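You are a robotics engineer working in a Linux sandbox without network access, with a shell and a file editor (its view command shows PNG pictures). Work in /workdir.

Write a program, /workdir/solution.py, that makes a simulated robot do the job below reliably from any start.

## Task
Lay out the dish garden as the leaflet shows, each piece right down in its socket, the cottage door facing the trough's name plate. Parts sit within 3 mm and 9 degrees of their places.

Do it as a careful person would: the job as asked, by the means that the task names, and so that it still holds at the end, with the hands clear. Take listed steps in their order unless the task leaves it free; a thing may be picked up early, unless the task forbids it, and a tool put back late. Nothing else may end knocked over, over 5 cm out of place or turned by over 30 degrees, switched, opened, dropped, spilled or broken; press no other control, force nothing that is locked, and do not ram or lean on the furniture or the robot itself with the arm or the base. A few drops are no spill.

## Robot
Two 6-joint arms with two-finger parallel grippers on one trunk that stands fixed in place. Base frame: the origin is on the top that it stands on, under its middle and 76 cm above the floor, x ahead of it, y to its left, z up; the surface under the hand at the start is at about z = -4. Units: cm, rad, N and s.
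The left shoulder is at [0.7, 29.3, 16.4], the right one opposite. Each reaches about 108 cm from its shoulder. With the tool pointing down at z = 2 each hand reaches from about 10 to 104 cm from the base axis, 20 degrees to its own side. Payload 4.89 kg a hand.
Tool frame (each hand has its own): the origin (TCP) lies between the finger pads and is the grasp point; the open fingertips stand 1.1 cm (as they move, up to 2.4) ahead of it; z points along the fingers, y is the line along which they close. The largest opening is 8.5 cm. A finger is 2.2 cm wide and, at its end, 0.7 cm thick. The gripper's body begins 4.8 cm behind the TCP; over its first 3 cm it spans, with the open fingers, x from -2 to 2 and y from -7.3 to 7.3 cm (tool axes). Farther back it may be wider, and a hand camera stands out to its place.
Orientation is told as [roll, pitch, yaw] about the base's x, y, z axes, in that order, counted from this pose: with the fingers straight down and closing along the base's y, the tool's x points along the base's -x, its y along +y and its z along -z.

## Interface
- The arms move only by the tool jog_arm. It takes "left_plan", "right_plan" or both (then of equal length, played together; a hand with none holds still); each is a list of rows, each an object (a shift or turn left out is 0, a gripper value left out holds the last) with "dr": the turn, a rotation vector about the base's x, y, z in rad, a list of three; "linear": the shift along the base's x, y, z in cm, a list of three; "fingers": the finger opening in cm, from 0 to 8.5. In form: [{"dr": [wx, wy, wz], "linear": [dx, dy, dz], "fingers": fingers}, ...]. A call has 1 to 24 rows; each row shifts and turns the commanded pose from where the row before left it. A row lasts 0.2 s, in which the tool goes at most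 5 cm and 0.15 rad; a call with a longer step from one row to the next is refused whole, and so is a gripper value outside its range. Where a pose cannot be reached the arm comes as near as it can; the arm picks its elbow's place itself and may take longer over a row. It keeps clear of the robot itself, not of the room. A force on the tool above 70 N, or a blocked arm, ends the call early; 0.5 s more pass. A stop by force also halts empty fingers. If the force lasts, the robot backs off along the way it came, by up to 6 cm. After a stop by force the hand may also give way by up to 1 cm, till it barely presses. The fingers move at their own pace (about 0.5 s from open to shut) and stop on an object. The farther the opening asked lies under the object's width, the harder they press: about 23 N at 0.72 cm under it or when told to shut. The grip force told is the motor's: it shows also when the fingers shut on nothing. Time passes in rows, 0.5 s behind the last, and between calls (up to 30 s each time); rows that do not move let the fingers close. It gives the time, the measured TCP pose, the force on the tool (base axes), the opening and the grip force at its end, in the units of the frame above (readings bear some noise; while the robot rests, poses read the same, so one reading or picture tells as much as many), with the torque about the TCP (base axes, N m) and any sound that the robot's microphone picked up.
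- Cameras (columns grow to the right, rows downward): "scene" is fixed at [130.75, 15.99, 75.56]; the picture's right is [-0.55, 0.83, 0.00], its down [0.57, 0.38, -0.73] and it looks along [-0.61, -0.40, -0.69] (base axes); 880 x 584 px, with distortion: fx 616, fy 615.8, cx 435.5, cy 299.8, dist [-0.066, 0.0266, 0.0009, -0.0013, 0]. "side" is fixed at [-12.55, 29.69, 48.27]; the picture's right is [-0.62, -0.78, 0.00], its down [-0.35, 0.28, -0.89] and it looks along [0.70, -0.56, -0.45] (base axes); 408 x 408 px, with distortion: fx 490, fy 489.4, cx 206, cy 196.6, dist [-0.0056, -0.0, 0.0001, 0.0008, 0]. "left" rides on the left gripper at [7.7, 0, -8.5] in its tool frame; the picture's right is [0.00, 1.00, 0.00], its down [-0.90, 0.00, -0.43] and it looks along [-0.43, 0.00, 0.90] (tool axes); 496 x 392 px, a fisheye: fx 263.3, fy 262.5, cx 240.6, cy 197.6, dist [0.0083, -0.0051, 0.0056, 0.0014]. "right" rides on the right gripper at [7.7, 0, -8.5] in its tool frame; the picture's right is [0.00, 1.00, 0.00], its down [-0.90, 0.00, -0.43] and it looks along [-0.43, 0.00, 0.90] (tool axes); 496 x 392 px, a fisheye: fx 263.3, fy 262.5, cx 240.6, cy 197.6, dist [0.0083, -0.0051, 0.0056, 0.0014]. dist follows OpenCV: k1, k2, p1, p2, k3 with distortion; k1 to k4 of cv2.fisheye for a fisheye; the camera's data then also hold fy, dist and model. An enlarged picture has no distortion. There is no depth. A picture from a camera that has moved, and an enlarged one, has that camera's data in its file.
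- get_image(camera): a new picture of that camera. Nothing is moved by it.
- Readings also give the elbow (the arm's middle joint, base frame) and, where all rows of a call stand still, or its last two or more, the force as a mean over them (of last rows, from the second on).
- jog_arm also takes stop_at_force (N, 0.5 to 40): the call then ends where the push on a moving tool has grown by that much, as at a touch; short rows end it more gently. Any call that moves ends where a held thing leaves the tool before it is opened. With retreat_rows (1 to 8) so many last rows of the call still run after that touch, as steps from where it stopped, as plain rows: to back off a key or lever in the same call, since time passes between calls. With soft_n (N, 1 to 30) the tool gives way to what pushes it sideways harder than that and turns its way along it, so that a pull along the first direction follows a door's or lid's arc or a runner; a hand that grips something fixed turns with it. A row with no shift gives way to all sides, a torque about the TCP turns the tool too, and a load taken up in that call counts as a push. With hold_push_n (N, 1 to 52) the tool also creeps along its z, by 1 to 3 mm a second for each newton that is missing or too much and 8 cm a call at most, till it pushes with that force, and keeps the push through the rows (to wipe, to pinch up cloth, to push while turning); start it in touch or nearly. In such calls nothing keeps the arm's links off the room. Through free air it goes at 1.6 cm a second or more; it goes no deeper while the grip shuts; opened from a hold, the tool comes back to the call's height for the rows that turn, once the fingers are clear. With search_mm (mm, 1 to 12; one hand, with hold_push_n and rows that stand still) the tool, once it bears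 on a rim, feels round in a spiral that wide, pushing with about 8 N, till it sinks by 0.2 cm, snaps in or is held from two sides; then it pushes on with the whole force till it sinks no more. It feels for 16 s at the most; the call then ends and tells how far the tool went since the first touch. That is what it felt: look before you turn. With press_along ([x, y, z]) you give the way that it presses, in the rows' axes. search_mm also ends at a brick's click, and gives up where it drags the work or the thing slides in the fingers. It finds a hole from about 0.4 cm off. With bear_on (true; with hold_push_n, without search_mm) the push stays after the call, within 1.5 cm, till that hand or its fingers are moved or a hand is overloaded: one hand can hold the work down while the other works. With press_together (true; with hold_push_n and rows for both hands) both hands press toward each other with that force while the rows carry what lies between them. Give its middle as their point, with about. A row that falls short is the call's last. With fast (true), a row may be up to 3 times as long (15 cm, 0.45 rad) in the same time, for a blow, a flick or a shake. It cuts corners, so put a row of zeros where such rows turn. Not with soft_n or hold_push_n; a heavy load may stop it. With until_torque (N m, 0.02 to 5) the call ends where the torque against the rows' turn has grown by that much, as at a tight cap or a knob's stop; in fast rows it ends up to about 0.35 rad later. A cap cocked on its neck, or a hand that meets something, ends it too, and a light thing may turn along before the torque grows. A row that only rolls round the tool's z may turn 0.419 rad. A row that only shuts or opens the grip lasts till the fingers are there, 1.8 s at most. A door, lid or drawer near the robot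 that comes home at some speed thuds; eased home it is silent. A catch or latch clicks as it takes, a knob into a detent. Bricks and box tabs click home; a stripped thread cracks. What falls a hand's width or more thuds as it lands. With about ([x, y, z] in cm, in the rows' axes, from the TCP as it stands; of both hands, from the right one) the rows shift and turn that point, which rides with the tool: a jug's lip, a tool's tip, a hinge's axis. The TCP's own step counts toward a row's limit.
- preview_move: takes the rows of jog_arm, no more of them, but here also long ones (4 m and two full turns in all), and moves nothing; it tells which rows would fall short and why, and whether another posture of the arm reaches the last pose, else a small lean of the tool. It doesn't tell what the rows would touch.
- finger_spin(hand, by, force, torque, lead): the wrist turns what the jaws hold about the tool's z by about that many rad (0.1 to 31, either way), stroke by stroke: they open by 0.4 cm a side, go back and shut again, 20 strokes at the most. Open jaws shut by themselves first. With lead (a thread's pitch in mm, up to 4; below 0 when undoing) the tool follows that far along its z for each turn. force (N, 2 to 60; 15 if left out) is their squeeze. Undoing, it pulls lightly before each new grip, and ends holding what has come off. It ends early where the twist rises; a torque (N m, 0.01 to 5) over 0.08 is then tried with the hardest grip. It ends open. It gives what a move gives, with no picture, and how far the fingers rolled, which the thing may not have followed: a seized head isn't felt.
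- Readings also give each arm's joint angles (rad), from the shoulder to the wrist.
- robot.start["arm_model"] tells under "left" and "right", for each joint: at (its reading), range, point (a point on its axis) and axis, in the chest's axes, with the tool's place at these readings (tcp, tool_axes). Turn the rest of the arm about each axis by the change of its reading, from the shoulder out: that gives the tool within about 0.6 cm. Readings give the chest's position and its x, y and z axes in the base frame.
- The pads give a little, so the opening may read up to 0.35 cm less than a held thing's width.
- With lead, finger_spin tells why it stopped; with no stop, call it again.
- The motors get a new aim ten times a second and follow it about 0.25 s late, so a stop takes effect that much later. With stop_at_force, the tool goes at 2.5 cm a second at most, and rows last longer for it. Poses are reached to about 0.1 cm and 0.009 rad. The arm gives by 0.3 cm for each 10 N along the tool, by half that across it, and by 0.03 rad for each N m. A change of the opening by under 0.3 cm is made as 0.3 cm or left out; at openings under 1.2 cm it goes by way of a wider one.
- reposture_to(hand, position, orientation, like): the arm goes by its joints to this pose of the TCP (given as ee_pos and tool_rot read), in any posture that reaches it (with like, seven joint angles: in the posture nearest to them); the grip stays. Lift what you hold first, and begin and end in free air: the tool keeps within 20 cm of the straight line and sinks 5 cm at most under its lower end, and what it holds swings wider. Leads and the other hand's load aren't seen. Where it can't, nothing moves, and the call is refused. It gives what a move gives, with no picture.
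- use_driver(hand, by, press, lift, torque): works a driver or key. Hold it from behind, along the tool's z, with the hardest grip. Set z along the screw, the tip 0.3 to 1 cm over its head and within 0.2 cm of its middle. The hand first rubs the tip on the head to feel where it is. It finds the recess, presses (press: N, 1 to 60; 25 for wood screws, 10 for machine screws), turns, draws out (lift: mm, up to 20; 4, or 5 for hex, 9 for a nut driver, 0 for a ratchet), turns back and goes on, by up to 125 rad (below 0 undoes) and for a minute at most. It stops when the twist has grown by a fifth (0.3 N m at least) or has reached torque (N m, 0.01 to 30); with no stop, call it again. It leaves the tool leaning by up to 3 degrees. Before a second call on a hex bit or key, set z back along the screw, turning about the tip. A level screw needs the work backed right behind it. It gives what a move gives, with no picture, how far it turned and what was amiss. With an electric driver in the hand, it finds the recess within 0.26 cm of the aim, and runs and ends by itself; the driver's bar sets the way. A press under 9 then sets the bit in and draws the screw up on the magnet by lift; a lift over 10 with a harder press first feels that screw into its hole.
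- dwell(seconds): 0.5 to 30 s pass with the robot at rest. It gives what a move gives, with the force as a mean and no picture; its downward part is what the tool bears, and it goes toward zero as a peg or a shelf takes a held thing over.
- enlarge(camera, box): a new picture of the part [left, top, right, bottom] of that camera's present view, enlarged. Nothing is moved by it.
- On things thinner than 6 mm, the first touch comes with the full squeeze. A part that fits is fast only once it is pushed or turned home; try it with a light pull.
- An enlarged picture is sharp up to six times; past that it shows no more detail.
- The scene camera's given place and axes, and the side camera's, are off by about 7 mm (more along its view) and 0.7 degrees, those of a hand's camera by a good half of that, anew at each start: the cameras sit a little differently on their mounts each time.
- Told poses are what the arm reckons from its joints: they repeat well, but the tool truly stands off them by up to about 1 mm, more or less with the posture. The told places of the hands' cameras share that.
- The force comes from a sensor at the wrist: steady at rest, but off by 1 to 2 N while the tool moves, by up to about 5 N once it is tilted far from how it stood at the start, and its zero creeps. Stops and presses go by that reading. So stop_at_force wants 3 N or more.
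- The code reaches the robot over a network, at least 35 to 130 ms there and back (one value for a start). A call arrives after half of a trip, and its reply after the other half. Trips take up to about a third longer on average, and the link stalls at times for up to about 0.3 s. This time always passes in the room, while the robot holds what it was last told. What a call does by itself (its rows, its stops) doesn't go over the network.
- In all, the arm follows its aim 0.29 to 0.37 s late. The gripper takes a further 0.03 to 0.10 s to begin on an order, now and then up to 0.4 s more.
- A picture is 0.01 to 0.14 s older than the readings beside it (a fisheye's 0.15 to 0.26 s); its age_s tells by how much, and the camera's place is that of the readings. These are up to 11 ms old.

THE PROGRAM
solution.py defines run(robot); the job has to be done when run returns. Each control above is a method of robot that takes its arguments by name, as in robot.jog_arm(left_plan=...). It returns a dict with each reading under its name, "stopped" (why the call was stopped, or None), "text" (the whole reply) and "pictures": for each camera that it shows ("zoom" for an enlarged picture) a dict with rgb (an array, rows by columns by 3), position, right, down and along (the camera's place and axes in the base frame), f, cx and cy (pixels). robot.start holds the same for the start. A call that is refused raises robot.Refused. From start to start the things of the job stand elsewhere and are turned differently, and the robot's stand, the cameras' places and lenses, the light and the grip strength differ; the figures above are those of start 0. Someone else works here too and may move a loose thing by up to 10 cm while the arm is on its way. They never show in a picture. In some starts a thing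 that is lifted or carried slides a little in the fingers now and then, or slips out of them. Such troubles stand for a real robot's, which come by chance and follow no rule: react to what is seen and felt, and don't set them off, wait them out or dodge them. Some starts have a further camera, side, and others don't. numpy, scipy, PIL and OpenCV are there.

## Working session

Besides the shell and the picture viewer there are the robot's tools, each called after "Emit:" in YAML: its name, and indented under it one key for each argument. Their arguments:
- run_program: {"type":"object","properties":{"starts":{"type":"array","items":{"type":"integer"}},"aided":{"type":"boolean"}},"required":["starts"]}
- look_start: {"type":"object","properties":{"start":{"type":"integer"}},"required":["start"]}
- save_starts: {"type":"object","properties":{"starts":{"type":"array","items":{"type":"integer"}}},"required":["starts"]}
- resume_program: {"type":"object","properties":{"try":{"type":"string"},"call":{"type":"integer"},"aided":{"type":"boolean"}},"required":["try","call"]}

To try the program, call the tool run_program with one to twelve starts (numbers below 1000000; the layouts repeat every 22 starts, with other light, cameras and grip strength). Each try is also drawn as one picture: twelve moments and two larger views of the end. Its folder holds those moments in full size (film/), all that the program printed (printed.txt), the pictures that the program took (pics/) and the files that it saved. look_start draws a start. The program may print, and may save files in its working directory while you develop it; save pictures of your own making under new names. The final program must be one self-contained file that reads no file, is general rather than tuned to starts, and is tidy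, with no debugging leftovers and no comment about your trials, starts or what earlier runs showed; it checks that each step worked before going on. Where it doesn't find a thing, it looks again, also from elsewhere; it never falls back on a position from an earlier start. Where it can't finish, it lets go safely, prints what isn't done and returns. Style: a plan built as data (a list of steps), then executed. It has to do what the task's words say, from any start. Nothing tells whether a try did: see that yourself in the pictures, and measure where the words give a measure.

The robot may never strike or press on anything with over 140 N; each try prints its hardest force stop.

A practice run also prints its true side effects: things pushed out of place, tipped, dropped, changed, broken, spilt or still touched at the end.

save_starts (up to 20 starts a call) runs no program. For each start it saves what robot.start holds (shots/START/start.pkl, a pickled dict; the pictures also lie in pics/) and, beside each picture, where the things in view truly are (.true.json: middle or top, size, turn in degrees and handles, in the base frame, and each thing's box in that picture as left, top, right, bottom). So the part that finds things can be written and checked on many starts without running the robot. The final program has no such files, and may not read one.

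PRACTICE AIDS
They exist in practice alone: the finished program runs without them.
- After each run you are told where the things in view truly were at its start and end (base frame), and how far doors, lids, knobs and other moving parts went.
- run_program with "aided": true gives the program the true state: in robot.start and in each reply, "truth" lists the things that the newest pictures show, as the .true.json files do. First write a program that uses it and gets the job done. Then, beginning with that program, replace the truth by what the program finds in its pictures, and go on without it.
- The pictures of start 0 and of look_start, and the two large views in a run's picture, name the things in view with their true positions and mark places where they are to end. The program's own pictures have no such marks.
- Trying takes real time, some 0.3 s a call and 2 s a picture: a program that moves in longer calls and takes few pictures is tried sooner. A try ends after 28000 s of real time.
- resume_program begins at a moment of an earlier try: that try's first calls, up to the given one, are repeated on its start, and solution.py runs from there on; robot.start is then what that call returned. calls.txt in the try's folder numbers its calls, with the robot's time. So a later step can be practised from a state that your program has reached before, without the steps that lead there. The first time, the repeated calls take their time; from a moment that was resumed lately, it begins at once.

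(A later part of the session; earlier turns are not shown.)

```bash
cd /workdir && cat src/m_scout.py; cat dev/tail.py; cat dev/show.sh; cat build.py; ls runs/018_start5
```

```text
# ---------------------------------------------------------------- getting about and looking round

# Sights are (azimuth, elevation) in degrees, from the thing looked at to the camera.
TROUGH_SIGHTS = {"left": [(150, 80), (90, 50), (180, 50), (30, 60)], "right": [(150, 45), (90, 55), (0, 70), (180, 80)]}
SURVEY_SIGHTS = [(120, 55), (200, 55)]
STUDY_SIGHTS = [(0, 70), (50, 35), (-50, 35), (120, 40), (-120, 40), (180, 55)]
SURVEY_SPOTS = [(-46, -19), (-52, -3), (-48, 15), (-30, -9), (-28, 14), (-8, 17), (0, -3), (12, 17), (26, 10), (26, -7),
                (19, -19), (-45, 32), (-20, 32), (5, 32), (25, 32), (-46, -31), (22, -31)]


class Scout:
    """Moves the arms, one at a time, and keeps track of the trough and the pieces."""

    def __init__(self, robot):
        self.rig = Rig(robot)
        self.space = self.rig.space
        self.pieces = [Piece(KINDS[step.piece], step) for step in LEAFLET]
        self.side, self.held = "left", None

    def others(self, but=None):
        return [piece for piece in self.pieces if piece.frame is not None and piece is not but and piece is not self.held]

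    def mind_pieces(self):
        self.space.tall = tall_solids(self.others())

    def go(self, posture, opening=None, effort=400):
        """Takes the working arm round all obstacles to a posture."""
        self.mind_pieces()
        path = self.space.route(self.side, posture, effort)
        if not path:
            raise Setback(f"the {self.side} arm found no way")
        self.rig.follow(self.side, path, opening)

    def rest(self):
        self.go(RESTS[self.side])

    def use(self, side):
        """Makes this the working arm; the other one goes to rest."""
        if side != self.side:
            self.rest()
            self.side = side

    def unfold(self):
        """Brings the right elbow forward under the wall bracket."""
        lift = self.space.postures["right"][1]
        for first in np.argsort(np.abs(ELBOW_GATE[:, 1] - lift)) if lift < -0.08 else ():
            if path := self.space.route("right", ELBOW_GATE[first], effort=30):
                return self.rig.follow("right", path + list(ELBOW_GATE[first + 1:]))

    def look(self, name, spot, radius):
        """A list with a camera's view of a spot; empty where the spot is out of its sight."""
        view = self.rig.look(name, around(spot, radius))
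        return [view] if view else []

    def look_from(self, spot, radius, sight, distance, sides=None):
        """A list with a hand camera's view of a spot from about that sight; empty where no arm gets there."""
        self.mind_pieces()
        for side in sides or (self.side, mate_of(self.side)):
            for posture in islice(viewing_postures(self.space, side, spot, direction(*sight), distance), 3):
                with suppress(Setback):
                    self.use(side)
                    self.go(posture, effort=100)
                    return self.look(side, spot, radius)
        return []

    def look_round(self, spot, radius, count, skip=0):
        """Close views of a spot from several sides, turned away from the leaflet."""
        x, y, _ = spot - carry(self.space.room, FURNITURE["leaflet stand"].frame[:3, 3])
        sights = [(np.arctan2(y, x) / DEG + azimuth, elevation) for azimuth, elevation in STUDY_SIGHTS[skip:]]
        return list(islice((view for sight in sights for view in self.look_from(spot, radius, sight, 22)), count))

    def look_across(self, spot, radius, axis, views):
        """A view across an axis through a spot, which tells one end from the other, unless these views have one."""
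        def slant(way):
            return abs(unit(way) @ axis)

        if min(slant(view.eye[:3, 3] - spot) for view in views) < 0.3:
            return []
        sights = sorted(((azimuth, 25) for azimuth in range(0, 360, 45)), key=lambda sight: slant(direction(*sight)))
        return next(filter(None, (self.look_from(spot, radius, sight, 22) for sight in sights[:4])), [])

    def look_over_table(self):
        """Enlarged scene views that together cover the table."""
        tiles = [[[x + a, y, z] for a in (-18, 18) for y in (-26, 22) for z in (-4, 3)] for x in (-45, -17, 14)]
        return [view for tile in tiles if (view := self.rig.look("scene", carry(self.space.room, tile)))]

    def unhidden(self, views, piece):
        """The views, minding that the other pieces may hide this one."""
        return [view.behind(in_the_way(self.others(piece))) for view in views]

    def find_the_trough(self):
        """Finds the trough, and by its rings how the cameras sit."""
        sightings = (find_trough(replace(self.rig.look(name), blockers=[])) for name in ["scene", *self.rig.cameras])
        trough = next((trough for trough in sightings if trough is not None), None)
        if trough is None:
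            raise Setback("the trough is nowhere in sight")
        self.space.room[:] = self.space.trough[:] = trough
        views = []
        for side in ("left", "right"):
            self.use(side)
            if side == "right":
                self.unfold()
            for sight in TROUGH_SIGHTS[side]:
                views += self.look_from(trough[:3, 3], 16, sight, 32, [side])
            self.rest()
            if side == "left":
                views += self.look("scene", trough[:3, 3], 18)
            self.space.room[:] = self.space.trough[:] = trough = calibrate(trough, views)
            note("trough", trough[:3, 3], yaw_of(trough), len(views), [c.mount[:3, 3] for c in self.rig.cameras.values()])  #DBG

    def watch_trough(self):
        """Sees whether the trough has slid, with all that it and its board bear; gives the views of it."""
        before = self.space.trough.copy()
        views = self.look("scene", before[:3, 3], 17)
        for view in views:
            now = track_trough(before, view.behind(in_the_way(self.pieces)))
            if now is not None and np.dot(apart(before, now), (1, TROUGH_X[1])) > 0.15:
                note("SLID", (now - before)[:3, 3], yaw_of(now) - yaw_of(before))  #DBG
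                for piece in self.others():
                    if ground_under(before, piece.middle) > TABLE_Z:
                        piece.frame = now @ inv(before) @ piece.frame
                self.space.trough[:] = now
        return views

    def lookouts(self, last_seen):
        """Yields new views of the table, each time with older ones that may help; first round the spot last seen."""
        spots = list(carry(self.space.room, [[*spot, TABLE_Z + 2] for spot in SURVEY_SPOTS]))
        if last_seen is not None:
            spots.sort(key=lambda spot: np.linalg.norm(spot - last_seen))
            yield self.look_from(last_seen, 14, (120, 70), 32), self.look("scene", last_seen, 14)
        for sight in SURVEY_SIGHTS:
            self.rest()
            self.watch_trough()
            wide = self.look_over_table()
            yield wide, []
            for spot in spots:
                yield self.look_from(spot, 14, sight, 32), wide

    def find(self, wanted):
        """Looks round till the places of these pieces are known, or there is nowhere left to look."""
        for new, older in self.lookouts(wanted[0].last_seen):
            discover(self.pieces, new, older, self.space)
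            while unsure := next((piece for piece in self.others() if piece.quality < SURE and not piece.studied), None):
                self.study(unsure)
                if unsure.frame is None:
                    discover(self.pieces, new, older, self.space)
            if all(piece.frame is not None for piece in wanted):
                return

    def find_the_pieces(self):
        self.find(self.pieces)

    def study(self, piece):
        """Looks at a piece from several sides, to tell how it lies; forgets its place if it isn't there."""
        spot, radius = piece.middle, piece.kind.shape.radius + 3.5
        views = self.look_round(spot, radius, 2) + self.look("scene", spot, radius)
        search = views and Search(piece.kind, self.unhidden(views, piece), spot, 2.6, self.space)
        finding = best_of([search.standing(), search.tumbled()] if search else [])
        if finding.quality > POSSIBLE and not finding.standing:
            spot = carry(finding.frame, piece.kind.shape.middle)
            if profile := self.look_across(spot, radius, finding.frame[:3, 2], views):
                views += profile
                search = Search(piece.kind, self.unhidden(views, piece), spot, 1.6, self.space)
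                finding = best_of([search.standing(), search.around(finding.frame)])
        note("study", piece, finding, views=self.unhidden(views, piece))  #DBG
        if finding.quality > LIKELY:
            piece.found(finding, studied=True)
        else:
            piece.rejected.append((spot, finding))
            piece.lost(spot)
            discover(self.pieces, views, [], self.space)

    def locate(self, piece):
        """Makes sure that a piece's pose is known well enough to choose a hold; tells whether it is."""
        for _ in range(5):
            if piece.frame is None:
                self.find([piece])
            if piece.frame is None:
                likeliest = best_of(finding for _, finding in piece.rejected)
                if likeliest.quality < POSSIBLE:
                    return False
                piece.rejected.clear()
                piece.found(likeliest, studied=True)
            if piece.standing or piece.studied:
                return True
            self.study(piece)
        return False

    def confirm(self, piece):
        """Measures a piece anew from the hand that is about to take it; tells whether it is still as it seemed."""
        shape = piece.kind.shape
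        views = self.unhidden([view for name in (self.side, "scene") for view in self.look(name, piece.middle, shape.radius + 2)], piece)
        if not views:
            return piece.studied
        if piece.studied:
            prior = (standing_on(piece.frame[2, 3], piece.frame) if piece.standing
                     else near(piece.frame, 0.2, 0.04, about=shape.middle))
            fit = refine(shape, piece.frame, views, prior, (0.35, 0.2, 0.12))
            finding = Finding(quality(shape, fit, views), fit.frame, piece.standing)
            good = finding.quality > 0.65 * piece.quality
        else:
            finding = Search(piece.kind, views, piece.middle, 1.4, self.space).upright_or_leaning()
            good = finding.standing and finding.quality > 0.68
        note("confirm", piece, finding, good, views=views)  #DBG
        if good:
            piece.frame = finding.frame
        else:
            piece.standing = piece.studied = False
        return good


# ---- development logging
import time as _time, pickle as _pickle, traceback as _tb, os as _os
np.set_printoptions(precision=2, suppress=True, linewidth=200)
_S = dict(out=None, rig=None, truth={}, n=0, t0=_time.time())
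_LIMIT = 3300
_TN = {'plug echeveria': 'echeveria', 'plug nerve plant': 'nerve plant', 'plug fern': 'fern', 'cottage chimney': 'chimney', 'straw beehive': 'beehive', 'garden bridge': 'bridge', 'wishing well': 'well', 'picket fence': 'fence', 'lantern firebox': 'firebox', 'garden toadstool': 'toadstool'}


def _truth_of(piece, frame):
    c = [t for t in _S['truth'].get('things', []) if _TN.get(t['name'], t['name']) == piece.kind.name or t['name'] == 'garden toadstool' and 'toad' in piece.kind.name]
    if not c or frame is None:
        return ''
    t = min(c, key=lambda t: np.linalg.norm(t['centre'] - carry(frame, piece.kind.shape.middle)))
    return f"| TRUE err {carry(frame, [0, 0, t['size'][2] / 2]) - t['centre']} tilt {t['tilt']} yaw {t['yaw']} foot {t['foot_top_z'][0]}"


def _save(tag, views, shape, frame, extra):
    name = f"n{_S['n']:03d}_{tag}"
    ims = []
    for k, v in enumerate(views):
        im = v.rgb[..., ::-1].copy()
        for sh, fr, vv, col in [(shape, frame, v, (0, 255, 0))] + ([(*extra, (255, 0, 255))] if extra and k == 0 else []):
            if fr is not None:
                for p in visible_edges(sh, fr, vv, 0.15).pixels:
                    cv2.circle(im, tuple(np.round(p * 8).astype(int)), 7, col, -1, cv2.LINE_AA, 3)
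        ims.append(cv2.resize(im, (int(im.shape[1] * 440 / im.shape[0]), 440), interpolation=cv2.INTER_AREA))
    if ims:
        cv2.imwrite(name + '.jpg', np.hstack(ims))
    _pickle.dump(dict(frame=frame, trough=_S['rig'].space.trough, room=_S['rig'].space.room, state={k: v for k, v in _S['rig'].reading.items() if k not in ('pictures', 'text', 'truth')},
                      pieces=[(p.kind.name, p.frame, p.seated) for p in _S['g'].pieces], truth=_S['truth'],
                      views=[dict(cam=v.camera.name, mount=v.camera.mount, cast=v.camera.cast, told=v.told, slack=v.slack, focal=v.focal, centre=v.centre,
                                  png=cv2.imencode('.jpg', v.rgb, [1, 95])[1], state=_S.get(id(v.rgb))) for v in views]), open(name + '.pkl', 'wb'))


def note(*args, views=None, extra=None):
    out, piece, frame = [], None, None
    o = _S['rig'].space.trough[:3, 3]
    for a in args:
        if isinstance(a, Piece):
            piece = a
            out.append(a.kind.name)
        elif isinstance(a, Finding):
            frame = a.frame
            out.append(f"q {a.quality:.2f}" + (f" foot {frame[:3, 3] - o} tilt {tilt_of(frame) / DEG:.1f} yaw {yaw_of(frame) / DEG:.0f} {'S' if a.standing else ''}" if frame is not None else ''))
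        elif isinstance(a, Move):
            out.append(f"{a.side} {a.purpose} w{a.pinch.width:.2f} cost {a.cost:.1f} tilts {angle_between(a.take[:3, 2], -Z) / DEG:.0f}/{angle_between(a.put[:3, 2], -Z) / DEG:.0f} cam {'up' if a.put[2, 0] > 0 else 'low'} tip-foot {carry(inv(piece.frame) @ a.take, [0, 0, fingertip(a.pinch.width)])}")
        else:
            out.append(f"{a:.2f}" if isinstance(a, float) else str(a))
    _S['n'] += 1
    print(f"{_S['n']:3d} t{_S['rig'].reading['clock']:.0f} c{_S['calls']}", *out, _truth_of(piece, frame) if piece else '', *(['REG', REG] if REG else []), file=_S['out'], flush=True)
    REG.clear()
    if views:
        _save(args[0], views, piece.kind.shape, frame, extra)


class _Spy:
    def __init__(self, robot):
        self._robot = robot

    def __getattr__(self, name):
        thing = getattr(self._robot, name)
        if name in ('start', 'Refused'):
            return thing

        def call(**k):
            _S['calls'] += 1
            if _time.time() - _S['t0'] > _LIMIT:
                raise TimeoutError('dev limit')
            r = thing(**k)
            if r.get('truth') and name == 'enlarge':
                t = r['truth']
                _S['truth'] = t if isinstance(t, dict) else dict(things=t)
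            if name == 'enlarge':
                r['pictures']['zoom']['rgb'] = np.ascontiguousarray(r['pictures']['zoom']['rgb'])
                _S[id(r['pictures']['zoom']['rgb'])] = {k: v for k, v in _S['rig'].reading.items() if k.endswith(('pos', 'rot', 'opening', 'angles'))}
            odd = {k: v for k, v in r.items() if 'leant' in k or 'out of reach' in k or 'sound' in k}
            if name != 'enlarge' and (r.get('stopped') and 'stop_at_force' not in k or odd):
                print('   !', _S['calls'], r.get('stopped'), odd, file=_S['out'], flush=True)
            return r
        return call


_run, _init = run, Gardener.__init__


def _spy_init(self, robot):
    _init(self, robot)
    _S.update(rig=self.rig, g=self)


Gardener.__init__ = _spy_init


def run(robot):
    _S.update(out=open('out.txt', 'w'), calls=0)
    try:
        _run(_Spy(robot))
    except Exception:
        print(_tb.format_exc(), file=_S['out'], flush=True)
        print('CRASH', _tb.format_exc()[-300:])
    note('end', 'cpu', _time.process_time(), 'real', _time.time() - _S['t0'], [p.kind.name for p in _S['g'].pieces if not p.seated])
#!/bin/bash
grep -E '^ *[0-9]+ t|^   !|Trace|Error|File' $1/out.txt | sed -e 's/stopped in row \([0-9]*\) (\(left\|right\) hand): the force on the tool changed.*/F\1/' -e 's/| TRUE err/|/' -e 's/  */ /g' -e 's/; the commanded pose.*//' | cut -c1-${2:-200}
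import glob,sys,re
src='\n\n'.join(open(f).read() for f in sorted(glob.glob('/workdir/src/[a-z]_*.py')))
if 'final' in sys.argv: src=''.join(l for l in src.splitlines(True) if '#DBG' not in l)
else: src+=open('/workdir/dev/tail.py').read()
open('/workdir/solution.py','w').write(src); compile(src,'solution.py','exec'); print(len(src.splitlines()),'lines')
calls.txt
film
film.png
n019_study.jpg
n019_study.pkl
n020_study.jpg
n020_study.pkl
n021_study.jpg
n021_study.pkl
n022_study.jpg
n022_study.pkl
n023_study.jpg
n023_study.pkl
n025_study.jpg
n025_study.pkl
n027_study.jpg
n027_study.pkl
n029_confirm.jpg
n029_confirm.pkl
n031_confirm.jpg
n031_confirm.pkl
n034_sight.jpg
n034_sight.pkl
n036_check.jpg
n036_check.pkl
n038_confirm.jpg
n038_confirm.pkl
n041_sight.jpg
n041_sight.pkl
n043_check.jpg
n043_check.pkl
n045_confirm.jpg
n045_confirm.pkl
n048_sight.jpg
n048_sight.pkl
n050_check.jpg
n050_check.pkl
n052_confirm.jpg
n052_confirm.pkl
n055_sight.jpg
n055_sight.pkl
n059_check.jpg
n059_check.pkl
n061_confirm.jpg
n061_confirm.pkl
n064_sight.jpg
n064_sight.pkl
n066_check.jpg
n066_check.pkl
n068_confirm.jpg
n068_confirm.pkl
n071_sight.jpg
n071_sight.pkl
n073_check.jpg
n073_check.pkl
n075_confirm.jpg
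n075_confirm.pkl
n078_sight.jpg
n078_sight.pkl
n081_check.jpg
n081_check.pkl
n083_confirm.jpg
n083_confirm.pkl
n086_sight.jpg
n086_sight.pkl
n089_check.jpg
n089_check.pkl
n091_confirm.jpg
n091_confirm.pkl
n094_sight.jpg
n094_sight.pkl
n096_check.jpg
n096_check.pkl
n098_confirm.jpg
n098_confirm.pkl
n099_study.jpg
n099_study.pkl
n101_confirm.jpg
n101_confirm.pkl
n104_sight.jpg
n104_sight.pkl
n106_check.jpg
n106_check.pkl
n108_confirm.jpg
n108_confirm.pkl
n111_sight.jpg
n111_sight.pkl
n113_check.jpg
n113_check.pkl
n115_confirm.jpg
n115_confirm.pkl
n118_sight.jpg
n118_sight.pkl
n120_check.jpg
n120_check.pkl
n122_confirm.jpg
n122_confirm.pkl
n125_sight.jpg
n125_sight.pkl
n127_check.jpg
n127_check.pkl
n128_study.jpg
n128_study.pkl
n130_confirm.jpg
n130_confirm.pkl
n132_confirm.jpg
n132_confirm.pkl
n135_sight.jpg
n135_sight.pkl
n137_confirm.jpg
n137_confirm.pkl
n140_sight.jpg
n140_sight.pkl
n142_check.jpg
n142_check.pkl
n143_study.jpg
n143_study.pkl
n145_confirm.jpg
n145_confirm.pkl
n148_sight.jpg
n148_sight.pkl
n149_sight.jpg
n149_sight.pkl
n153_sight.jpg
n153_sight.pkl
n157_sight.jpg
n157_sight.pkl
n162_study.jpg
n162_study.pkl
n164_confirm.jpg
n164_confirm.pkl
n167_sight.jpg
n167_sight.pkl
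n169_check.jpg
n169_check.pkl
n171_confirm.jpg
n171_confirm.pkl
n174_sight.jpg
n174_sight.pkl
n176_check.jpg
n176_check.pkl
out.txt
pics
printed.txt
solution.py
```

```bash
cd /workdir && bash dev/show.sh runs/018_start5 170 | grep -v ' found ' | grep -n -i -B8 -A14 'SETBACK' | head -120
```

```text
137-153 t925 c468 sight firebox q 0.92 foot [-10.2 5.81 4.58] tilt 0.7 yaw -161 moved [-0.02 0. -0.01] 0.77 | [-0.07 0.04 -0.12] tilt 8 yaw 111.0 foot 4.5 REG [('r', 0.27, [0
138-154 t929 c471 touch [-0.01 -0.05 0.69] [0.4, 0.1, 1.7] True 
139-155 t946 c472 search [ 0.04 -0.02 0.64] [-2.4, 0.4, 8.1] clock: 946.3 left_ee_pos: [46.36, 53.4, 24.97] left_tool_rot: [-0.002, -0.002, 0.599] left 
140-156 t948 c473 touch [0. 0.04 0.71] [-0.7, -0.3, 2.8] True 
141-157 t950 c477 sight firebox q 0.92 foot [-10.08 5.8 4.54] tilt 0.3 yaw -161 moved [-0.03 -0.02 -0.01] 0.52 | [-0.15 0.02 -0.05] tilt 8 yaw 111.0 foot 4.5 REG [('r', 0.09,
142-158 t955 c480 touch [-0.02 -0.01 0.69] [0.6, 0.6, 1.6] True 
143-159 t972 c481 search [ 0.02 -0.07 0.64] [-0.6, 2.0, 8.3] clock: 972.1 left_ee_pos: [46.37, 53.4, 24.97] left_tool_rot: [-0.002, -0.002, 0.599] left 
144-160 t974 c482 touch [-0. -0.05 0.65] [-0.4, 0.6, 2.3] True 
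145:161 t975 c483 SETBACK firebox it doesn't go into its socket 
146-162 t996 c494 study firebox q 0.86 foot [-15.32 24.99 -4.01] tilt 0.0 yaw -12 S | [-0. 0.01 -0.01] tilt 0 yaw 92.0 foot -4.0
147-163 t996 c494 move firebox right seat w2.30 cost 1.0 tilts 30/30 cam low tip-foot [ 0.46 -0.46 0.98] 
148-164 t1003 c497 confirm firebox q 0.88 foot [-15.33 25.01 -4.01] tilt 0.0 yaw -15 S True | [-0.01 0.02 -0. ] tilt 0 yaw 92.0 foot -4.0
149-165 t1003 c497 move firebox right seat w2.30 cost 0.9 tilts 30/30 cam low tip-foot [ 0.46 -0.46 0.98] 
150-166 t1012 c501 gripped 2.28 2.30 [0.3, -0.4, -0.4] 
151-167 t1022 c508 sight firebox q 0.73 foot [-10.11 5.8 4.63] tilt 0.6 yaw -75 moved [ 0.01 -0.02 0.03] 0.17 | [0.1 0.02 0.03] tilt 1 yaw 31.0 foot 4.6 REG [('track', 0.71),
152-168 t1027 c511 touch [ 0.07 -0.03 0.01] [0.2, -0.1, 0.8] True 
153-169 t1030 c515 check firebox q 0.79 foot [-10.04 5.77 3.04] tilt 0.4 yaw 0 off [ 0.05 -0.04 0.05] | [ 0.07 -0.02 0.05] tilt 0 yaw 31.0 foot 3.0 REG [('track', 0.7), ('s',
154-170 t1030 c515 move lantern roof right seat w3.40 cost 1.6 tilts 53/20 cam low tip-foot [-0.63 0.17 0.37] 
155-171 t1038 c518 confirm lantern roof q 0.85 foot [-31.32 16.34 -3.19] tilt 32.7 yaw 107 True | [-0. -0.05 -0.06] tilt 32 yaw 29.0 foot -4.4
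156-172 t1038 c518 move lantern roof right seat w3.40 cost 1.5 tilts 53/20 cam low tip-foot [-0.63 0.17 0.37] 
157-173 t1047 c522 gripped 3.40 3.40 [0.4, -0.1, 0.6] 
158-174 t1055 c529 sight lantern roof q 0.78 foot [-10.03 5.81 6.29] tilt 0.7 yaw 75 moved [ 0.03 -0.04 0.05] 0.58 | [-0.02 -0.08 -0.01] tilt 0 yaw 3.0 foot 6.3 REG [('track'
159-175 t1061 c532 touch [ 0.05 -0. -0.01] [-0.4, 0.4, 1.5] True 
```

```bash
cd /workdir && bash dev/show.sh runs/018_start5 260 | sed -n '/^143 /,/^153 /p'; for s in 0 5 8 14 17 21; do tail -1 runs/018_start$s/out.txt | cut -c1-150; done; cat src/f_sight.py
```

```text
143 t868 c441 study firebox q 0.76 foot [-4.56 17.4 -2.81] tilt 90.4 yaw -174 | [-0.05 0.01 0.09] tilt 90 yaw 0.0 foot -4.2
144 t868 c441 move firebox right seat w2.30 cost 1.8 tilts 40/50 cam up tip-foot [ 0.19 -0.01 0.74] 
145 t876 c444 confirm firebox q 0.90 foot [-4.54 17.44 -2.82] tilt 90.4 yaw -175 True | [-0.02 0.05 0.08] tilt 90 yaw 0.0 foot -4.2
146 t876 c444 move firebox right seat w2.30 cost 1.6 tilts 40/50 cam up tip-foot [ 0.19 -0.01 0.74] 
147 t884 c448 gripped 2.28 2.30 [0.1, 0.0, 0.1] 
148 t897 c456 sight firebox q 0.92 foot [-10.47 5.72 4.59] tilt 9.7 yaw -160 moved [-0.35 -0.02 -0.09] 9.66 | [-0.15 -0.02 -0.02] tilt 1 yaw 111.0 foot 4.6 REG [('track', 0.61), ('r', 0.88, [-0.14, -0.02]), ('s', 0.74, [0.12, -0.03])]
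149 t899 c459 sight firebox q 0.91 foot [-10.25 5.87 4.58] tilt 1.2 yaw -160 moved [0.02 0.03 0.01] 0.98 | [-0.15 -0.02 -0.12] tilt 9 yaw 111.0 foot 4.5 REG [('r', 0.22, [0.09, -0.04]), ('s', 0.84, [-0.03, -0.05])]
150 t904 c462 touch [-0.04 -0.08 0.71] [0.0, 0.3, 1.5] True 
151 t921 c463 search [-0.11 -0.14 0.67] [1.6, 0.5, 7.9] clock: 920.8 left_ee_pos: [46.38, 53.39, 24.97] left_tool_rot: [-0.002, -0.002, 0.599] lef 
152 t922 c464 touch [-0.2 -0.21 0.64] [0.4, 0.7, 1.2] True 
153 t925 c468 sight firebox q 0.92 foot [-10.2 5.81 4.58] tilt 0.7 yaw -161 moved [-0.02 0. -0.01] 0.77 | [-0.07 0.04 -0.12] tilt 8 yaw 111.0 foot 4.5 REG [('r', 0.27, [0.28, -0.16]), ('s', 0.85, [0.01, 0.0])]
176 t1113 c532 end cpu 111.36 real 2294.69 [] 
193 t1089 c545 end cpu 138.31 real 2544.33 [] 
191 t1173 c567 end cpu 125.91 real 2542.67 [] 
172 t1012 c497 end cpu 121.18 real 2148.58 [] 
170 t974 c490 end cpu 131.76 real 2140.90 [] 
194 t1196 c578 end cpu 141.40 real 2578.63 [] 
# ---------------------------------------------------------------- pictures and fitting shapes to them

@dataclass
class Camera:
    """How a camera really sits on its mount, and its colour cast."""
    name: str
    mount: np.ndarray = field(default_factory=lambda: np.eye(4))
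    cast: np.ndarray = field(default_factory=lambda: np.zeros(3, np.float32))


@dataclass
class View:
    """An undistorted picture, with the place of its camera, which may be off by about `slack`.

    Its blockers are the things that may hide others in it. A wary view doesn't trust what is seen
    against a blocker either, unless that is plain.
    """
    camera: Camera
    rgb: np.ndarray
    told: np.ndarray
    focal: float
    centre: np.ndarray
    blockers: list
    slack: float
    wary: bool = False

    @classmethod
    def of(cls, camera, picture, blockers=()):
        axes = Rotation.from_matrix(np.column_stack([picture[key] for key in ("right", "down", "along")]))
        return cls(camera, np.ascontiguousarray(picture["rgb"]), pose(picture["position"], axes.as_matrix()),
                   float(picture["f"]), np.array([picture["cx"], picture["cy"]], float) - 0.5, list(blockers),
                   0.06 if camera.name in SIDES else 0.2)

    @property
    def eye(self):
        return self.told @ self.camera.mount

    def behind(self, blockers):
        return replace(self, blockers=self.blockers + list(blockers))

    def project(self, points):
        """Pixels and depths of points."""
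        local = carry(inv(self.eye), points)
        depth = np.maximum(local[..., 2], 1e-3)
        return local[..., :2] / depth[..., None] * self.focal + self.centre, depth

    def rays(self, pixels):
        flat = (np.asarray(pixels, float) - self.centre) / self.focal
        return unit(np.concatenate([flat, np.ones(flat.shape[:-1] + (1,))], axis=-1)) @ self.eye[:3, :3].T

    def holds(self, pixels, border=2):
        return np.all((pixels > border) & (pixels < np.array(self.rgb.shape[1::-1]) - 1 - border), axis=-1)

    def sample(self, pixels, blur=0.0):
        """The picture at a grid of pixels, smoothed over about `blur` pixels."""
        size = 2 * int(blur / 2) + 1
        rgb = cv2.blur(self.rgb, (size, size)) if size > 1 else self.rgb
        pixels = pixels.astype(np.float32)
        return cv2.remap(rgb, pixels[..., 0], pixels[..., 1], cv2.INTER_LINEAR,
                         borderMode=cv2.BORDER_REPLICATE).astype(np.float32)

    def colours(self, rgb):
        return colours_of(rgb) - self.camera.cast

    def open_range(self, points):
        """How far the view reaches toward each point before a blocker ends it; 0 outside the picture."""
        flat, eye = points.reshape(-1, 3), self.eye[:3, 3]
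        ranges, rays = np.where(self.holds(self.project(flat)[0]), np.inf, 0), unit(flat - eye)
        for shape, frame in self.blockers:
            middle = carry(frame, shape.middle) - eye
            close = np.flatnonzero((ranges > 0) & (middle @ middle - (rays @ middle) ** 2 < (shape.radius + 0.3) ** 2))
            for batch in np.array_split(close, -(-len(close) // 4000)) if len(close) else ():
                depth, _ = shape.cast(carry(inv(frame), eye), rays[batch] @ frame[:3, :3], swell=0.06)
                if self.wary and not shape.plain:
                    depth[np.isfinite(depth)] = 0
                ranges[batch] = np.minimum(ranges[batch], depth)
        return ranges.reshape(points.shape[:-1])

    def shows(self, points):
        return self.open_range(points) > np.linalg.norm(points - self.eye[:3, 3], axis=-1) - 0.2

    def sharpness(self, point):
        """Pixels to a cm at a point."""
        return self.focal / self.project(point)[1]


Edges = namedtuple("Edges", "points pixels normals paints scale")
# An edge found in a picture is a plane through the camera, in which a point of the shape should lie.
Match = namedtuple("Match", "points normals heights weights")


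def visible_edges(shape, frame, view, spacing):
    """Spots where the view should show an edge of the shape, with the paints on both sides."""
    eye = carry(inv(frame), view.eye[:3, 3])
    points, tangents = shape.outline(eye, spacing)
    ranges, rays = np.linalg.norm(points - eye, axis=1), unit(points - eye)
    across = np.cross(rays, tangents)
    keep = (np.linalg.norm(across, axis=1) > 0.25) & view.shows(carry(frame, points))
    keep[keep] = shape.cast(eye, rays[keep], swell=-0.02)[0] > ranges[keep] - 0.05
    points, tangents, across = points[keep], tangents[keep], unit(across[keep])
    sides = []
    for sign in (-1, 1):
        rays = unit(points + sign * 0.04 * across - eye)
        reach, parts = shape.cast(eye, rays)
        reach = np.minimum(reach, 1e3)
        sides.append((shape.paints[parts], reach, shape.normals(eye + reach[:, None] * rays, parts)))
    (paint_a, reach_a, normal_a), (paint_b, reach_b, normal_b) = sides
    crease = (np.abs(reach_a - reach_b) > 0.5) | (np.sum(normal_a * normal_b, axis=1) < 0.85)
    real = ((paint_a != paint_b) | (paint_a != NOTHING) & crease) & (paint_a != LEAVES) & (paint_b != LEAVES)
    pixels, depths = view.project(carry(frame, points))
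    normals = unit((view.project(carry(frame, points + 0.01 * tangents))[0] - pixels)[:, ::-1] * [1, -1])
    normals *= np.sign(np.sum(normals * (view.project(carry(frame, points + 0.01 * across))[0] - pixels), axis=1))[:, None]
    found = Edges(points, pixels, normals, np.column_stack([paint_a, paint_b]), view.focal / depths)
    return Edges(*(values[real] for values in found))


def fitting_paints(paints, before, after):
    """How well the colours on both sides of possible edges suit the paints expected there."""
    fit = 1.0
    for own, other, colours in ((paints[:, :1], paints[:, 1:], before), (paints[:, 1:], paints[:, :1], after)):
        like = likeness(colours, np.where(own == NOTHING, other, own))
        fit = fit * np.where(own == NOTHING, 1 - 0.6 * like, 0.2 + 0.8 * like)
    return fit


def match_edges(view, edges, reach):
    """Looks across each expected edge, up to `reach` cm each way, for a step between the right paints."""
    count, side = 12, 3
    if not len(edges.points):
        return Match(edges.points, edges.points, np.zeros(0), np.zeros(0))
    step = np.maximum(reach * edges.scale / count, 0.8)
    offsets = np.arange(-count - side, count + side + 1) * step[:, None]
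    lines = edges.pixels[:, None] + offsets[..., None] * edges.normals[:, None]
    along = np.maximum(0.035 * edges.scale, 1.0)[:, None] * edges.normals[:, ::-1] * [1, -1]
    rgb = sum(view.sample(lines + k * along[:, None]) for k in (-1, 0, 1)) / 3
    ahead, behind = rgb[:, side + 1:1 - side], rgb[:, side - 1:-1 - side]
    change = 2 * (ahead - behind) / (ahead + behind + 4 * SHADE_FLOOR)
    light = change.mean(-1, keepdims=True)
    strength = np.sqrt(light[..., 0] ** 2 + 3 * np.sum((change - light) ** 2, -1))
    colours = view.colours(rgb)
    score = strength / (strength + 0.15) * fitting_paints(edges.paints, colours[:, :-2 * side], colours[:, 2 * side:])
    score *= np.exp(-0.5 * (offsets[:, side:-side] / (0.8 * reach * edges.scale[:, None] + 1)) ** 2)
    peak = (strength[:, 1:-1] >= strength[:, :-2]) & (strength[:, 1:-1] >= strength[:, 2:])
    best = 1 + np.argmax(score[:, 1:-1] * peak, axis=1)
    rows = np.arange(len(best))
    low, top, high = (strength[rows, best + k] for k in (-1, 0, 1))
    offset = (best - count + np.clip((high - low) / (2 * (2 * top - low - high) + 1e-6), -0.5, 0.5)) * step
    weights = np.clip(score[rows, best] * peak[rows, best - 1] / 0.3, 0, 1) * (top > 0.04)
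    found = edges.pixels + offset[:, None] * edges.normals
    normals = unit(np.cross(view.rays(found - along), view.rays(found + along)))
    return Match(edges.points, normals, normals @ view.eye[:3, 3], weights)


def misses(match, frame, shift=0.0):
    """How far each spot lies from the edge matched to it."""
    return np.sum(match.normals * (carry(frame, match.points) + shift), axis=1) - match.heights


Fit = namedtuple("Fit", "frame shifts")
EDGE_SPACING, EDGE_NOISE = 0.2, 0.07


def refine(shape, frame, views, prior, reaches=(0.6, 0.35, 0.2, 0.12)):
    """Moves a shape till its edges lie on those in the views, each of which may be off by its slack.

    `prior` gives, for a pose, a vector of how unlikely it is, in standard deviations.
    """
    shifts = np.zeros((len(views), 3))
    slacks = np.repeat([view.slack for view in views], 3)
    size = 6 + 3 * len(views)
    for reach in reaches:
        matches = [match_edges(view, visible_edges(shape, shifted(frame, shift), view, EDGE_SPACING), reach)
                   for view, shift in zip(views, shifts)]
        for _ in range(3):
            doubt = prior(frame)
            slopes = np.zeros((len(doubt), size))
            slopes[:, :6] = np.array([prior(nudged(frame, twist)) - doubt for twist in 1e-4 * np.eye(6)]).T / 1e-4
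            normal = slopes.T @ slopes + np.diag(np.r_[np.full(6, 0.1), slacks ** -2.0])
            pull = slopes.T @ doubt + np.r_[np.zeros(6), shifts.ravel() / slacks ** 2]
            for index, match in enumerate(matches):
                miss = misses(match, frame, shifts[index])
                slopes = np.zeros((len(miss), size))
                slopes[:, :3] = slopes[:, 6 + 3 * index:9 + 3 * index] = match.normals
                slopes[:, 3:6] = np.cross(match.points @ frame[:3, :3].T, match.normals)
                weighted = slopes.T * match.weights / (1 + (3 * miss / reach) ** 2) / (EDGE_NOISE + reach / 4) ** 2
                normal, pull = normal + weighted @ slopes, pull + weighted @ miss
            step = -np.linalg.solve(normal, pull)
            frame, shifts = nudged(frame, step[:6]), shifts + step[6:].reshape(-1, 3)
    return Fit(frame, shifts)


def near(frame, shift_spread, turn_spread, axes=np.eye(3), about=np.zeros(3)):
    """A prior: the pose is close to this one, with spreads along and round these axes at a point of its own."""
    def prior(other):
        shift = (carry(other, about) - carry(frame, about)) @ axes
        return np.r_[shift / shift_spread, turn_of(other[:3, :3] @ frame[:3, :3].T) @ axes / turn_spread]
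    return prior


class Patch:
    """A small square of a view, taken across the line of sight to a spot."""

    def __init__(self, view, spot, half, cell):
        self.spot, self.cell, self.eye = spot, cell, view.eye[:3, 3]
        self.sight, self.range = unit(spot - self.eye), np.linalg.norm(spot - self.eye)
        right = unit(np.cross(view.eye[:3, 1], self.sight))
        self.axes = np.array([right, np.cross(self.sight, right)])
        points = self.grid(half)
        self.colours = view.colours(view.sample(view.project(points)[0], cell * view.sharpness(spot)))
        self.open_range = view.open_range(points)
        self.shown = np.float32(self.open_range > self.range - 2.0)
        self.maps = {}

    def grid(self, half):
        steps = np.arange(-int(half / self.cell), int(half / self.cell) + 1) * self.cell
        return self.spot + np.stack(np.meshgrid(steps, steps), axis=-1) @ self.axes

    def cells(self, points):
        """Column and row offsets from the middle cell at which points are seen."""
        rays = points - self.eye
        return rays @ self.axes.T * (self.range / (rays @ self.sight))[..., None] / self.cell

    def like(self, paint):
        if paint not in self.maps:
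            self.maps[paint] = np.float32(likeness(self.colours, paint))
        return self.maps[paint]

    def paints(self, shape, rotation):
        """The depths and paints that a shape would show with its middle at the spot."""
        rays = unit(self.grid(shape.radius + 0.5) - self.eye)
        depths, parts = shape.cast(shape.middle + (self.eye - self.spot) @ rotation, rays.reshape(-1, 3) @ rotation)
        return depths.reshape(rays.shape[:2]), shape.paints[parts].reshape(rays.shape[:2])

    def sketch(self, shape, rotation):
        """Those depths, and for each paint its cells and the ones just outside the shape beside them."""
        depths, paints = self.paints(shape, rotation)
        kernel = np.ones((2 * int(0.45 / self.cell) + 1,) * 2, np.uint8)
        outside = (cv2.dilate(np.uint8(paints == LEAVES), kernel, iterations=2) == 0) & (paints == NOTHING)
        areas = {paint: paints == paint for paint in np.unique(paints[paints > LEAVES])}
        return depths, [(paint, own, (cv2.dilate(np.uint8(own), kernel) > 0) & outside) for paint, own in areas.items()]

    def scores(self, shape, rotation):
        """For each place of the shape's middle: how well its paints agree, and what share of it is in sight."""
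        depths, areas = self.sketch(shape, rotation)
        inside = sum((own for _, own, _ in areas), np.zeros(depths.shape, np.float32))
        shown = cv2.matchTemplate(self.shown, inside, cv2.TM_CCORR)
        agreed = sum(cv2.matchTemplate(self.like(paint) * self.shown, np.float32(own) - around, cv2.TM_CCORR)
                     for paint, own, around in areas)
        return agreed / np.maximum(shown, 0.3 * inside.sum() + 1), shown / (inside.sum() + 1)


def edges_borne_out(shape, frame, view):
    """From 0 to 1, for each spot on the shape's visible edges, how well the view shows an edge there."""
    edges = visible_edges(shape, frame, view, EDGE_SPACING)
    match = match_edges(view, edges, 0.15)
    return match.weights * np.exp(-0.5 * (misses(match, frame) / (0.06 + 0.8 / edges.scale)) ** 2)


def agreement(shape, frame, view):
    """From 0 to 1, how well a view bears out the paints and edges of a shape; and how much that view counts."""
    middle = carry(frame, shape.middle)
    patch = Patch(view, middle, shape.radius + 0.5, 0.12)
    depths, areas = patch.sketch(shape, frame[:3, :3])
    shown, behind = patch.open_range > depths - 0.2, patch.open_range > patch.range + 1.0
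    seen = sum(np.sum(own & shown) for _, own, _ in areas)
    if seen < 20:
        return 0.0, 0.0
    paints = sum(patch.like(paint)[own & shown].sum() - 0.5 * patch.like(paint)[around & behind].sum()
                 for paint, own, around in areas) / seen
    close = edges_borne_out(shape, frame, view)
    share = seen / np.isfinite(depths).sum()
    return (max(paints, 0) + close.sum() / max(len(close), 1)) / 2, share * min(np.sqrt(view.sharpness(middle) / 40), 1)


def quality(shape, fit, views):
    """The agreement of all views together; it sinks where they hardly show the shape."""
    agreed, counts = np.array([agreement(shape, shifted(fit.frame, shift), view)
                               for view, shift in zip(views, fit.shifts)]).T
    strain = max(np.linalg.norm(shift) / max(view.slack, 0.06) for view, shift in zip(views, fit.shifts))
    return agreed @ counts / max(counts.sum(), 0.3) - 0.02 * max(strain - 3, 0)


def level_fit(shape, frame, view, yaw_spread=0.002):
    """The pose of a shape that can only have slid a little, and the share of its edges that the view bears out."""
    prior = near(frame, np.array([0.4, 0.4, 0.04]), np.array([0.002, 0.002, yaw_spread]))
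    best = frame, 0.0
    for start in 0.5 * np.array([0 * X, X, Y, -X, -Y]):
        fitted = refine(shape, shifted(frame, start), [replace(view, slack=0.01)], prior, (0.35, 0.2, 0.1)).frame
        close = edges_borne_out(shape, fitted, view)
        if (share := close.sum() / max(len(close), 25)) > best[1] + 0.08:
            best = fitted, share
        if share > 0.75:
            break
    return best


def displacement(view, shape, frame, in_front):
    """How far to the side a view shows a shape from where that is; nothing if it hardly shows the shape."""
    blockers = [blocker for blocker in view.blockers if blocker[0] is not shape] + in_front
    fitted, share = level_fit(shape, frame, replace(view, blockers=blockers))
    REG.append((view.camera.name[0], round(float(share), 2), (fitted - frame)[:2, 3].round(2).tolist()))  #DBG
    return (fitted - frame)[:3, 3] * (share > 0.3)


def registered(view, shape, frame, in_front):
    """The view moved sideways, so that it shows a shape where that is known to be."""
    offset = displacement(view, shape, frame, in_front)
    return replace(view, told=shifted(view.told, -offset), slack=0.04) if offset.any() else view


REG = []  #DBG


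def fit_about(shape, frame, views, axes, spreads, wide_spreads):
    """The pose and quality of a shape that should be within the spreads of this pose, along and round these axes.

    A pose within the wide spreads is taken only where it suits the views clearly better.
    """
    def fitted(start, spreads, reaches):
        prior = near(frame, np.array(spreads[:3]), np.array(spreads[3:]), axes, shape.middle)
        fit = refine(shape, start, views, prior, reaches)
        return fit.frame, quality(shape, fit, views), np.sum(prior(fit.frame) ** 2)

    close = fitted(frame, spreads, (0.4, 0.2, 0.12))
    middle = pose(carry(frame, shape.middle))
    twists = [np.zeros(6)] + [size * wide_spreads[k] * np.eye(6)[k] for k in range(6) if wide_spreads[k] > 0.12
                              for size in ((-1.5, 1.5) if close[1] > 0.6 else (-3, -1.5, 1.5, 3))]
    starts = [nudged(middle, np.r_[axes @ twist[:3], axes @ twist[3:]]) @ inv(middle) @ frame for twist in twists]
    wide = max((fitted(start, wide_spreads, (0.5, 0.3, 0.2, 0.12)) for start in starts), key=lambda fit: fit[1] - 0.005 * fit[2])
    return (wide if wide[1] - 0.005 * wide[2] > close[1] + 0.04 else close)[:2]
```

View /workdir/runs/018_start5/n149_sight.jpg

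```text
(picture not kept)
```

```bash
cd /workdir && ls runs/018_start5/film runs/018_start5/pics | head -50; cat runs/018_start5/printed.txt | head -20; nproc; free -g; df -h /workdir | tail -1; du -sh runs; cat dev/t39.py
```

```text
runs/018_start5/film:
00_0s.png
01_38s.png
02_98s.png
03_139s.png
04_202s.png
05_286s.png
06_357s.png
07_498s.png
08_680s.png
09_838s.png
10_979s.png
11_1089s.png

runs/018_start5/pics:
000_left.json
000_left.png
000_right.json
000_right.png
000_scene.json
000_scene.png
000_side.json
000_side.png
001_zoom.json
001_zoom.png
003_zoom.json
003_zoom.png
006_zoom.json
006_zoom.png
008_zoom.json
008_zoom.png
011_zoom.json
011_zoom.png
013_zoom.json
013_zoom.png
021_zoom.json
021_zoom.png
023_zoom.json
023_zoom.png
026_zoom.json
026_zoom.png
030_zoom.json
030_zoom.png
034_zoom.json
034_zoom.png
035_zoom.json
035_zoom.png
036_zoom.json
036_zoom.png
037_zoom.json
firebox: it doesn't go into its socket
Every piece was seen to sit in its place.
2
               total        used        free      shared  buff/cache   available
Mem:               3           0           3           0           0           3
Swap:              0           0           0
/dev/vda        252G  3.6G   78G   5% /
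1.9G	runs
exec(open('/workdir/dev/lib.py').read())
import re
run=sys.argv[1]; what=sys.argv[2]
rng=np.random.default_rng(1)
def nominal(T):
    G={}; out=[]
    for s in LEAFLET: g=np.array(s.foot)+G.get(s.on,0); G[s.piece]=g; out.append(T@pose(g))
    return out
for line in open(f'/workdir/runs/{run}/out.txt'):
    m=re.match(r' *(\d+) t\d+ c\d+ '+what+r' (.*?) q ',line)
    if not m: continue
    n=int(m[1]); d=load_note(run,n); kind=KINDS[m[2]]; shape=kind.shape; T=d['trough']; N=nominal(T); t0=time.time()
    idx=min([i for i,s in enumerate(LEAFLET) if s.piece==kind.name],key=lambda i:np.linalg.norm((N[i]-d['frame'])[:2,3]))
    place=N[idx]; st=LEAFLET[idx]
    others=[(KINDS[k].shape,N[i] if seated else f) for i,(k,f,seated) in enumerate(d['pieces']) if f is not None and i!=idx]
    base=(RINGS,T) if st.on=='trough' else (KINDS[st.on].shape,N[[s.piece for s in LEAFLET].index(st.on)])
    views=[v.behind(others) for v in d['vs']]; REG.clear()
    TT=d['truth'].get('things',[])
    if what=='check':
        shown=[registered(v,*base,[(shape,place)]) for v in views]
        fr,q=fit_about(shape,place,shown,np.eye(3),*IN_SOCKET)
        te=true_err(kind,fr,TT)
        print(f"{n} {kind.name:13.13s} q {q:.2f} off {carry(fr,shape.middle)-carry(place,shape.middle)} tilt {tilt_of(fr)/DEG:.1f}/{te and te[2]} yaw {yaw_of(fr)/DEG:.0f}",REG,f'{time.time()-t0:.1f}s', f"face {facing(shape,fr,shown):.1f}" if kind.repeats==1 else '')
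    else:
        side=views[0].camera.name; S=d['state']; tool=pose(S[side+'_ee_pos'],Rotation.from_euler('xyz',S[side+'_tool_rot']).as_matrix()@TOOL_DOWN)
        own,scene=views[:1],views[1:]; ref=d['frame']
        off=displacement(own[0],*base,[(shape,ref)])
        scene=[registered(v,base[0],shifted(base[1],off),[(shape,ref)]) for v in scene]
        vs=[replace(own[0],slack=.02)]+scene; out=''
        for tw in ([0,0,0,0,0,0],[.4,0,.4,0,.2,0],[-.3,0,.7,0,-.35,0]):
            mid=pose(carry(ref,shape.middle)); A=tool[:3,:3]; f0=nudged(mid,np.r_[A@tw[:3],A@tw[3:]])@inv(mid)@ref
            fr,q=fit_about(shape,f0,vs,A,*(BY_LEAVES if kind.leafy else IN_HAND))
            te=true_err(kind,fr,TT); out+=f" | q {q:.2f} d {(fr-ref)[:3,3]} t {tilt_of(fr)/DEG:.0f}"
        print(f"{n} {kind.name:9.9s} T{te and te[2]}",out,REG,f'{(time.time()-t0)/3:.1f}s')
```

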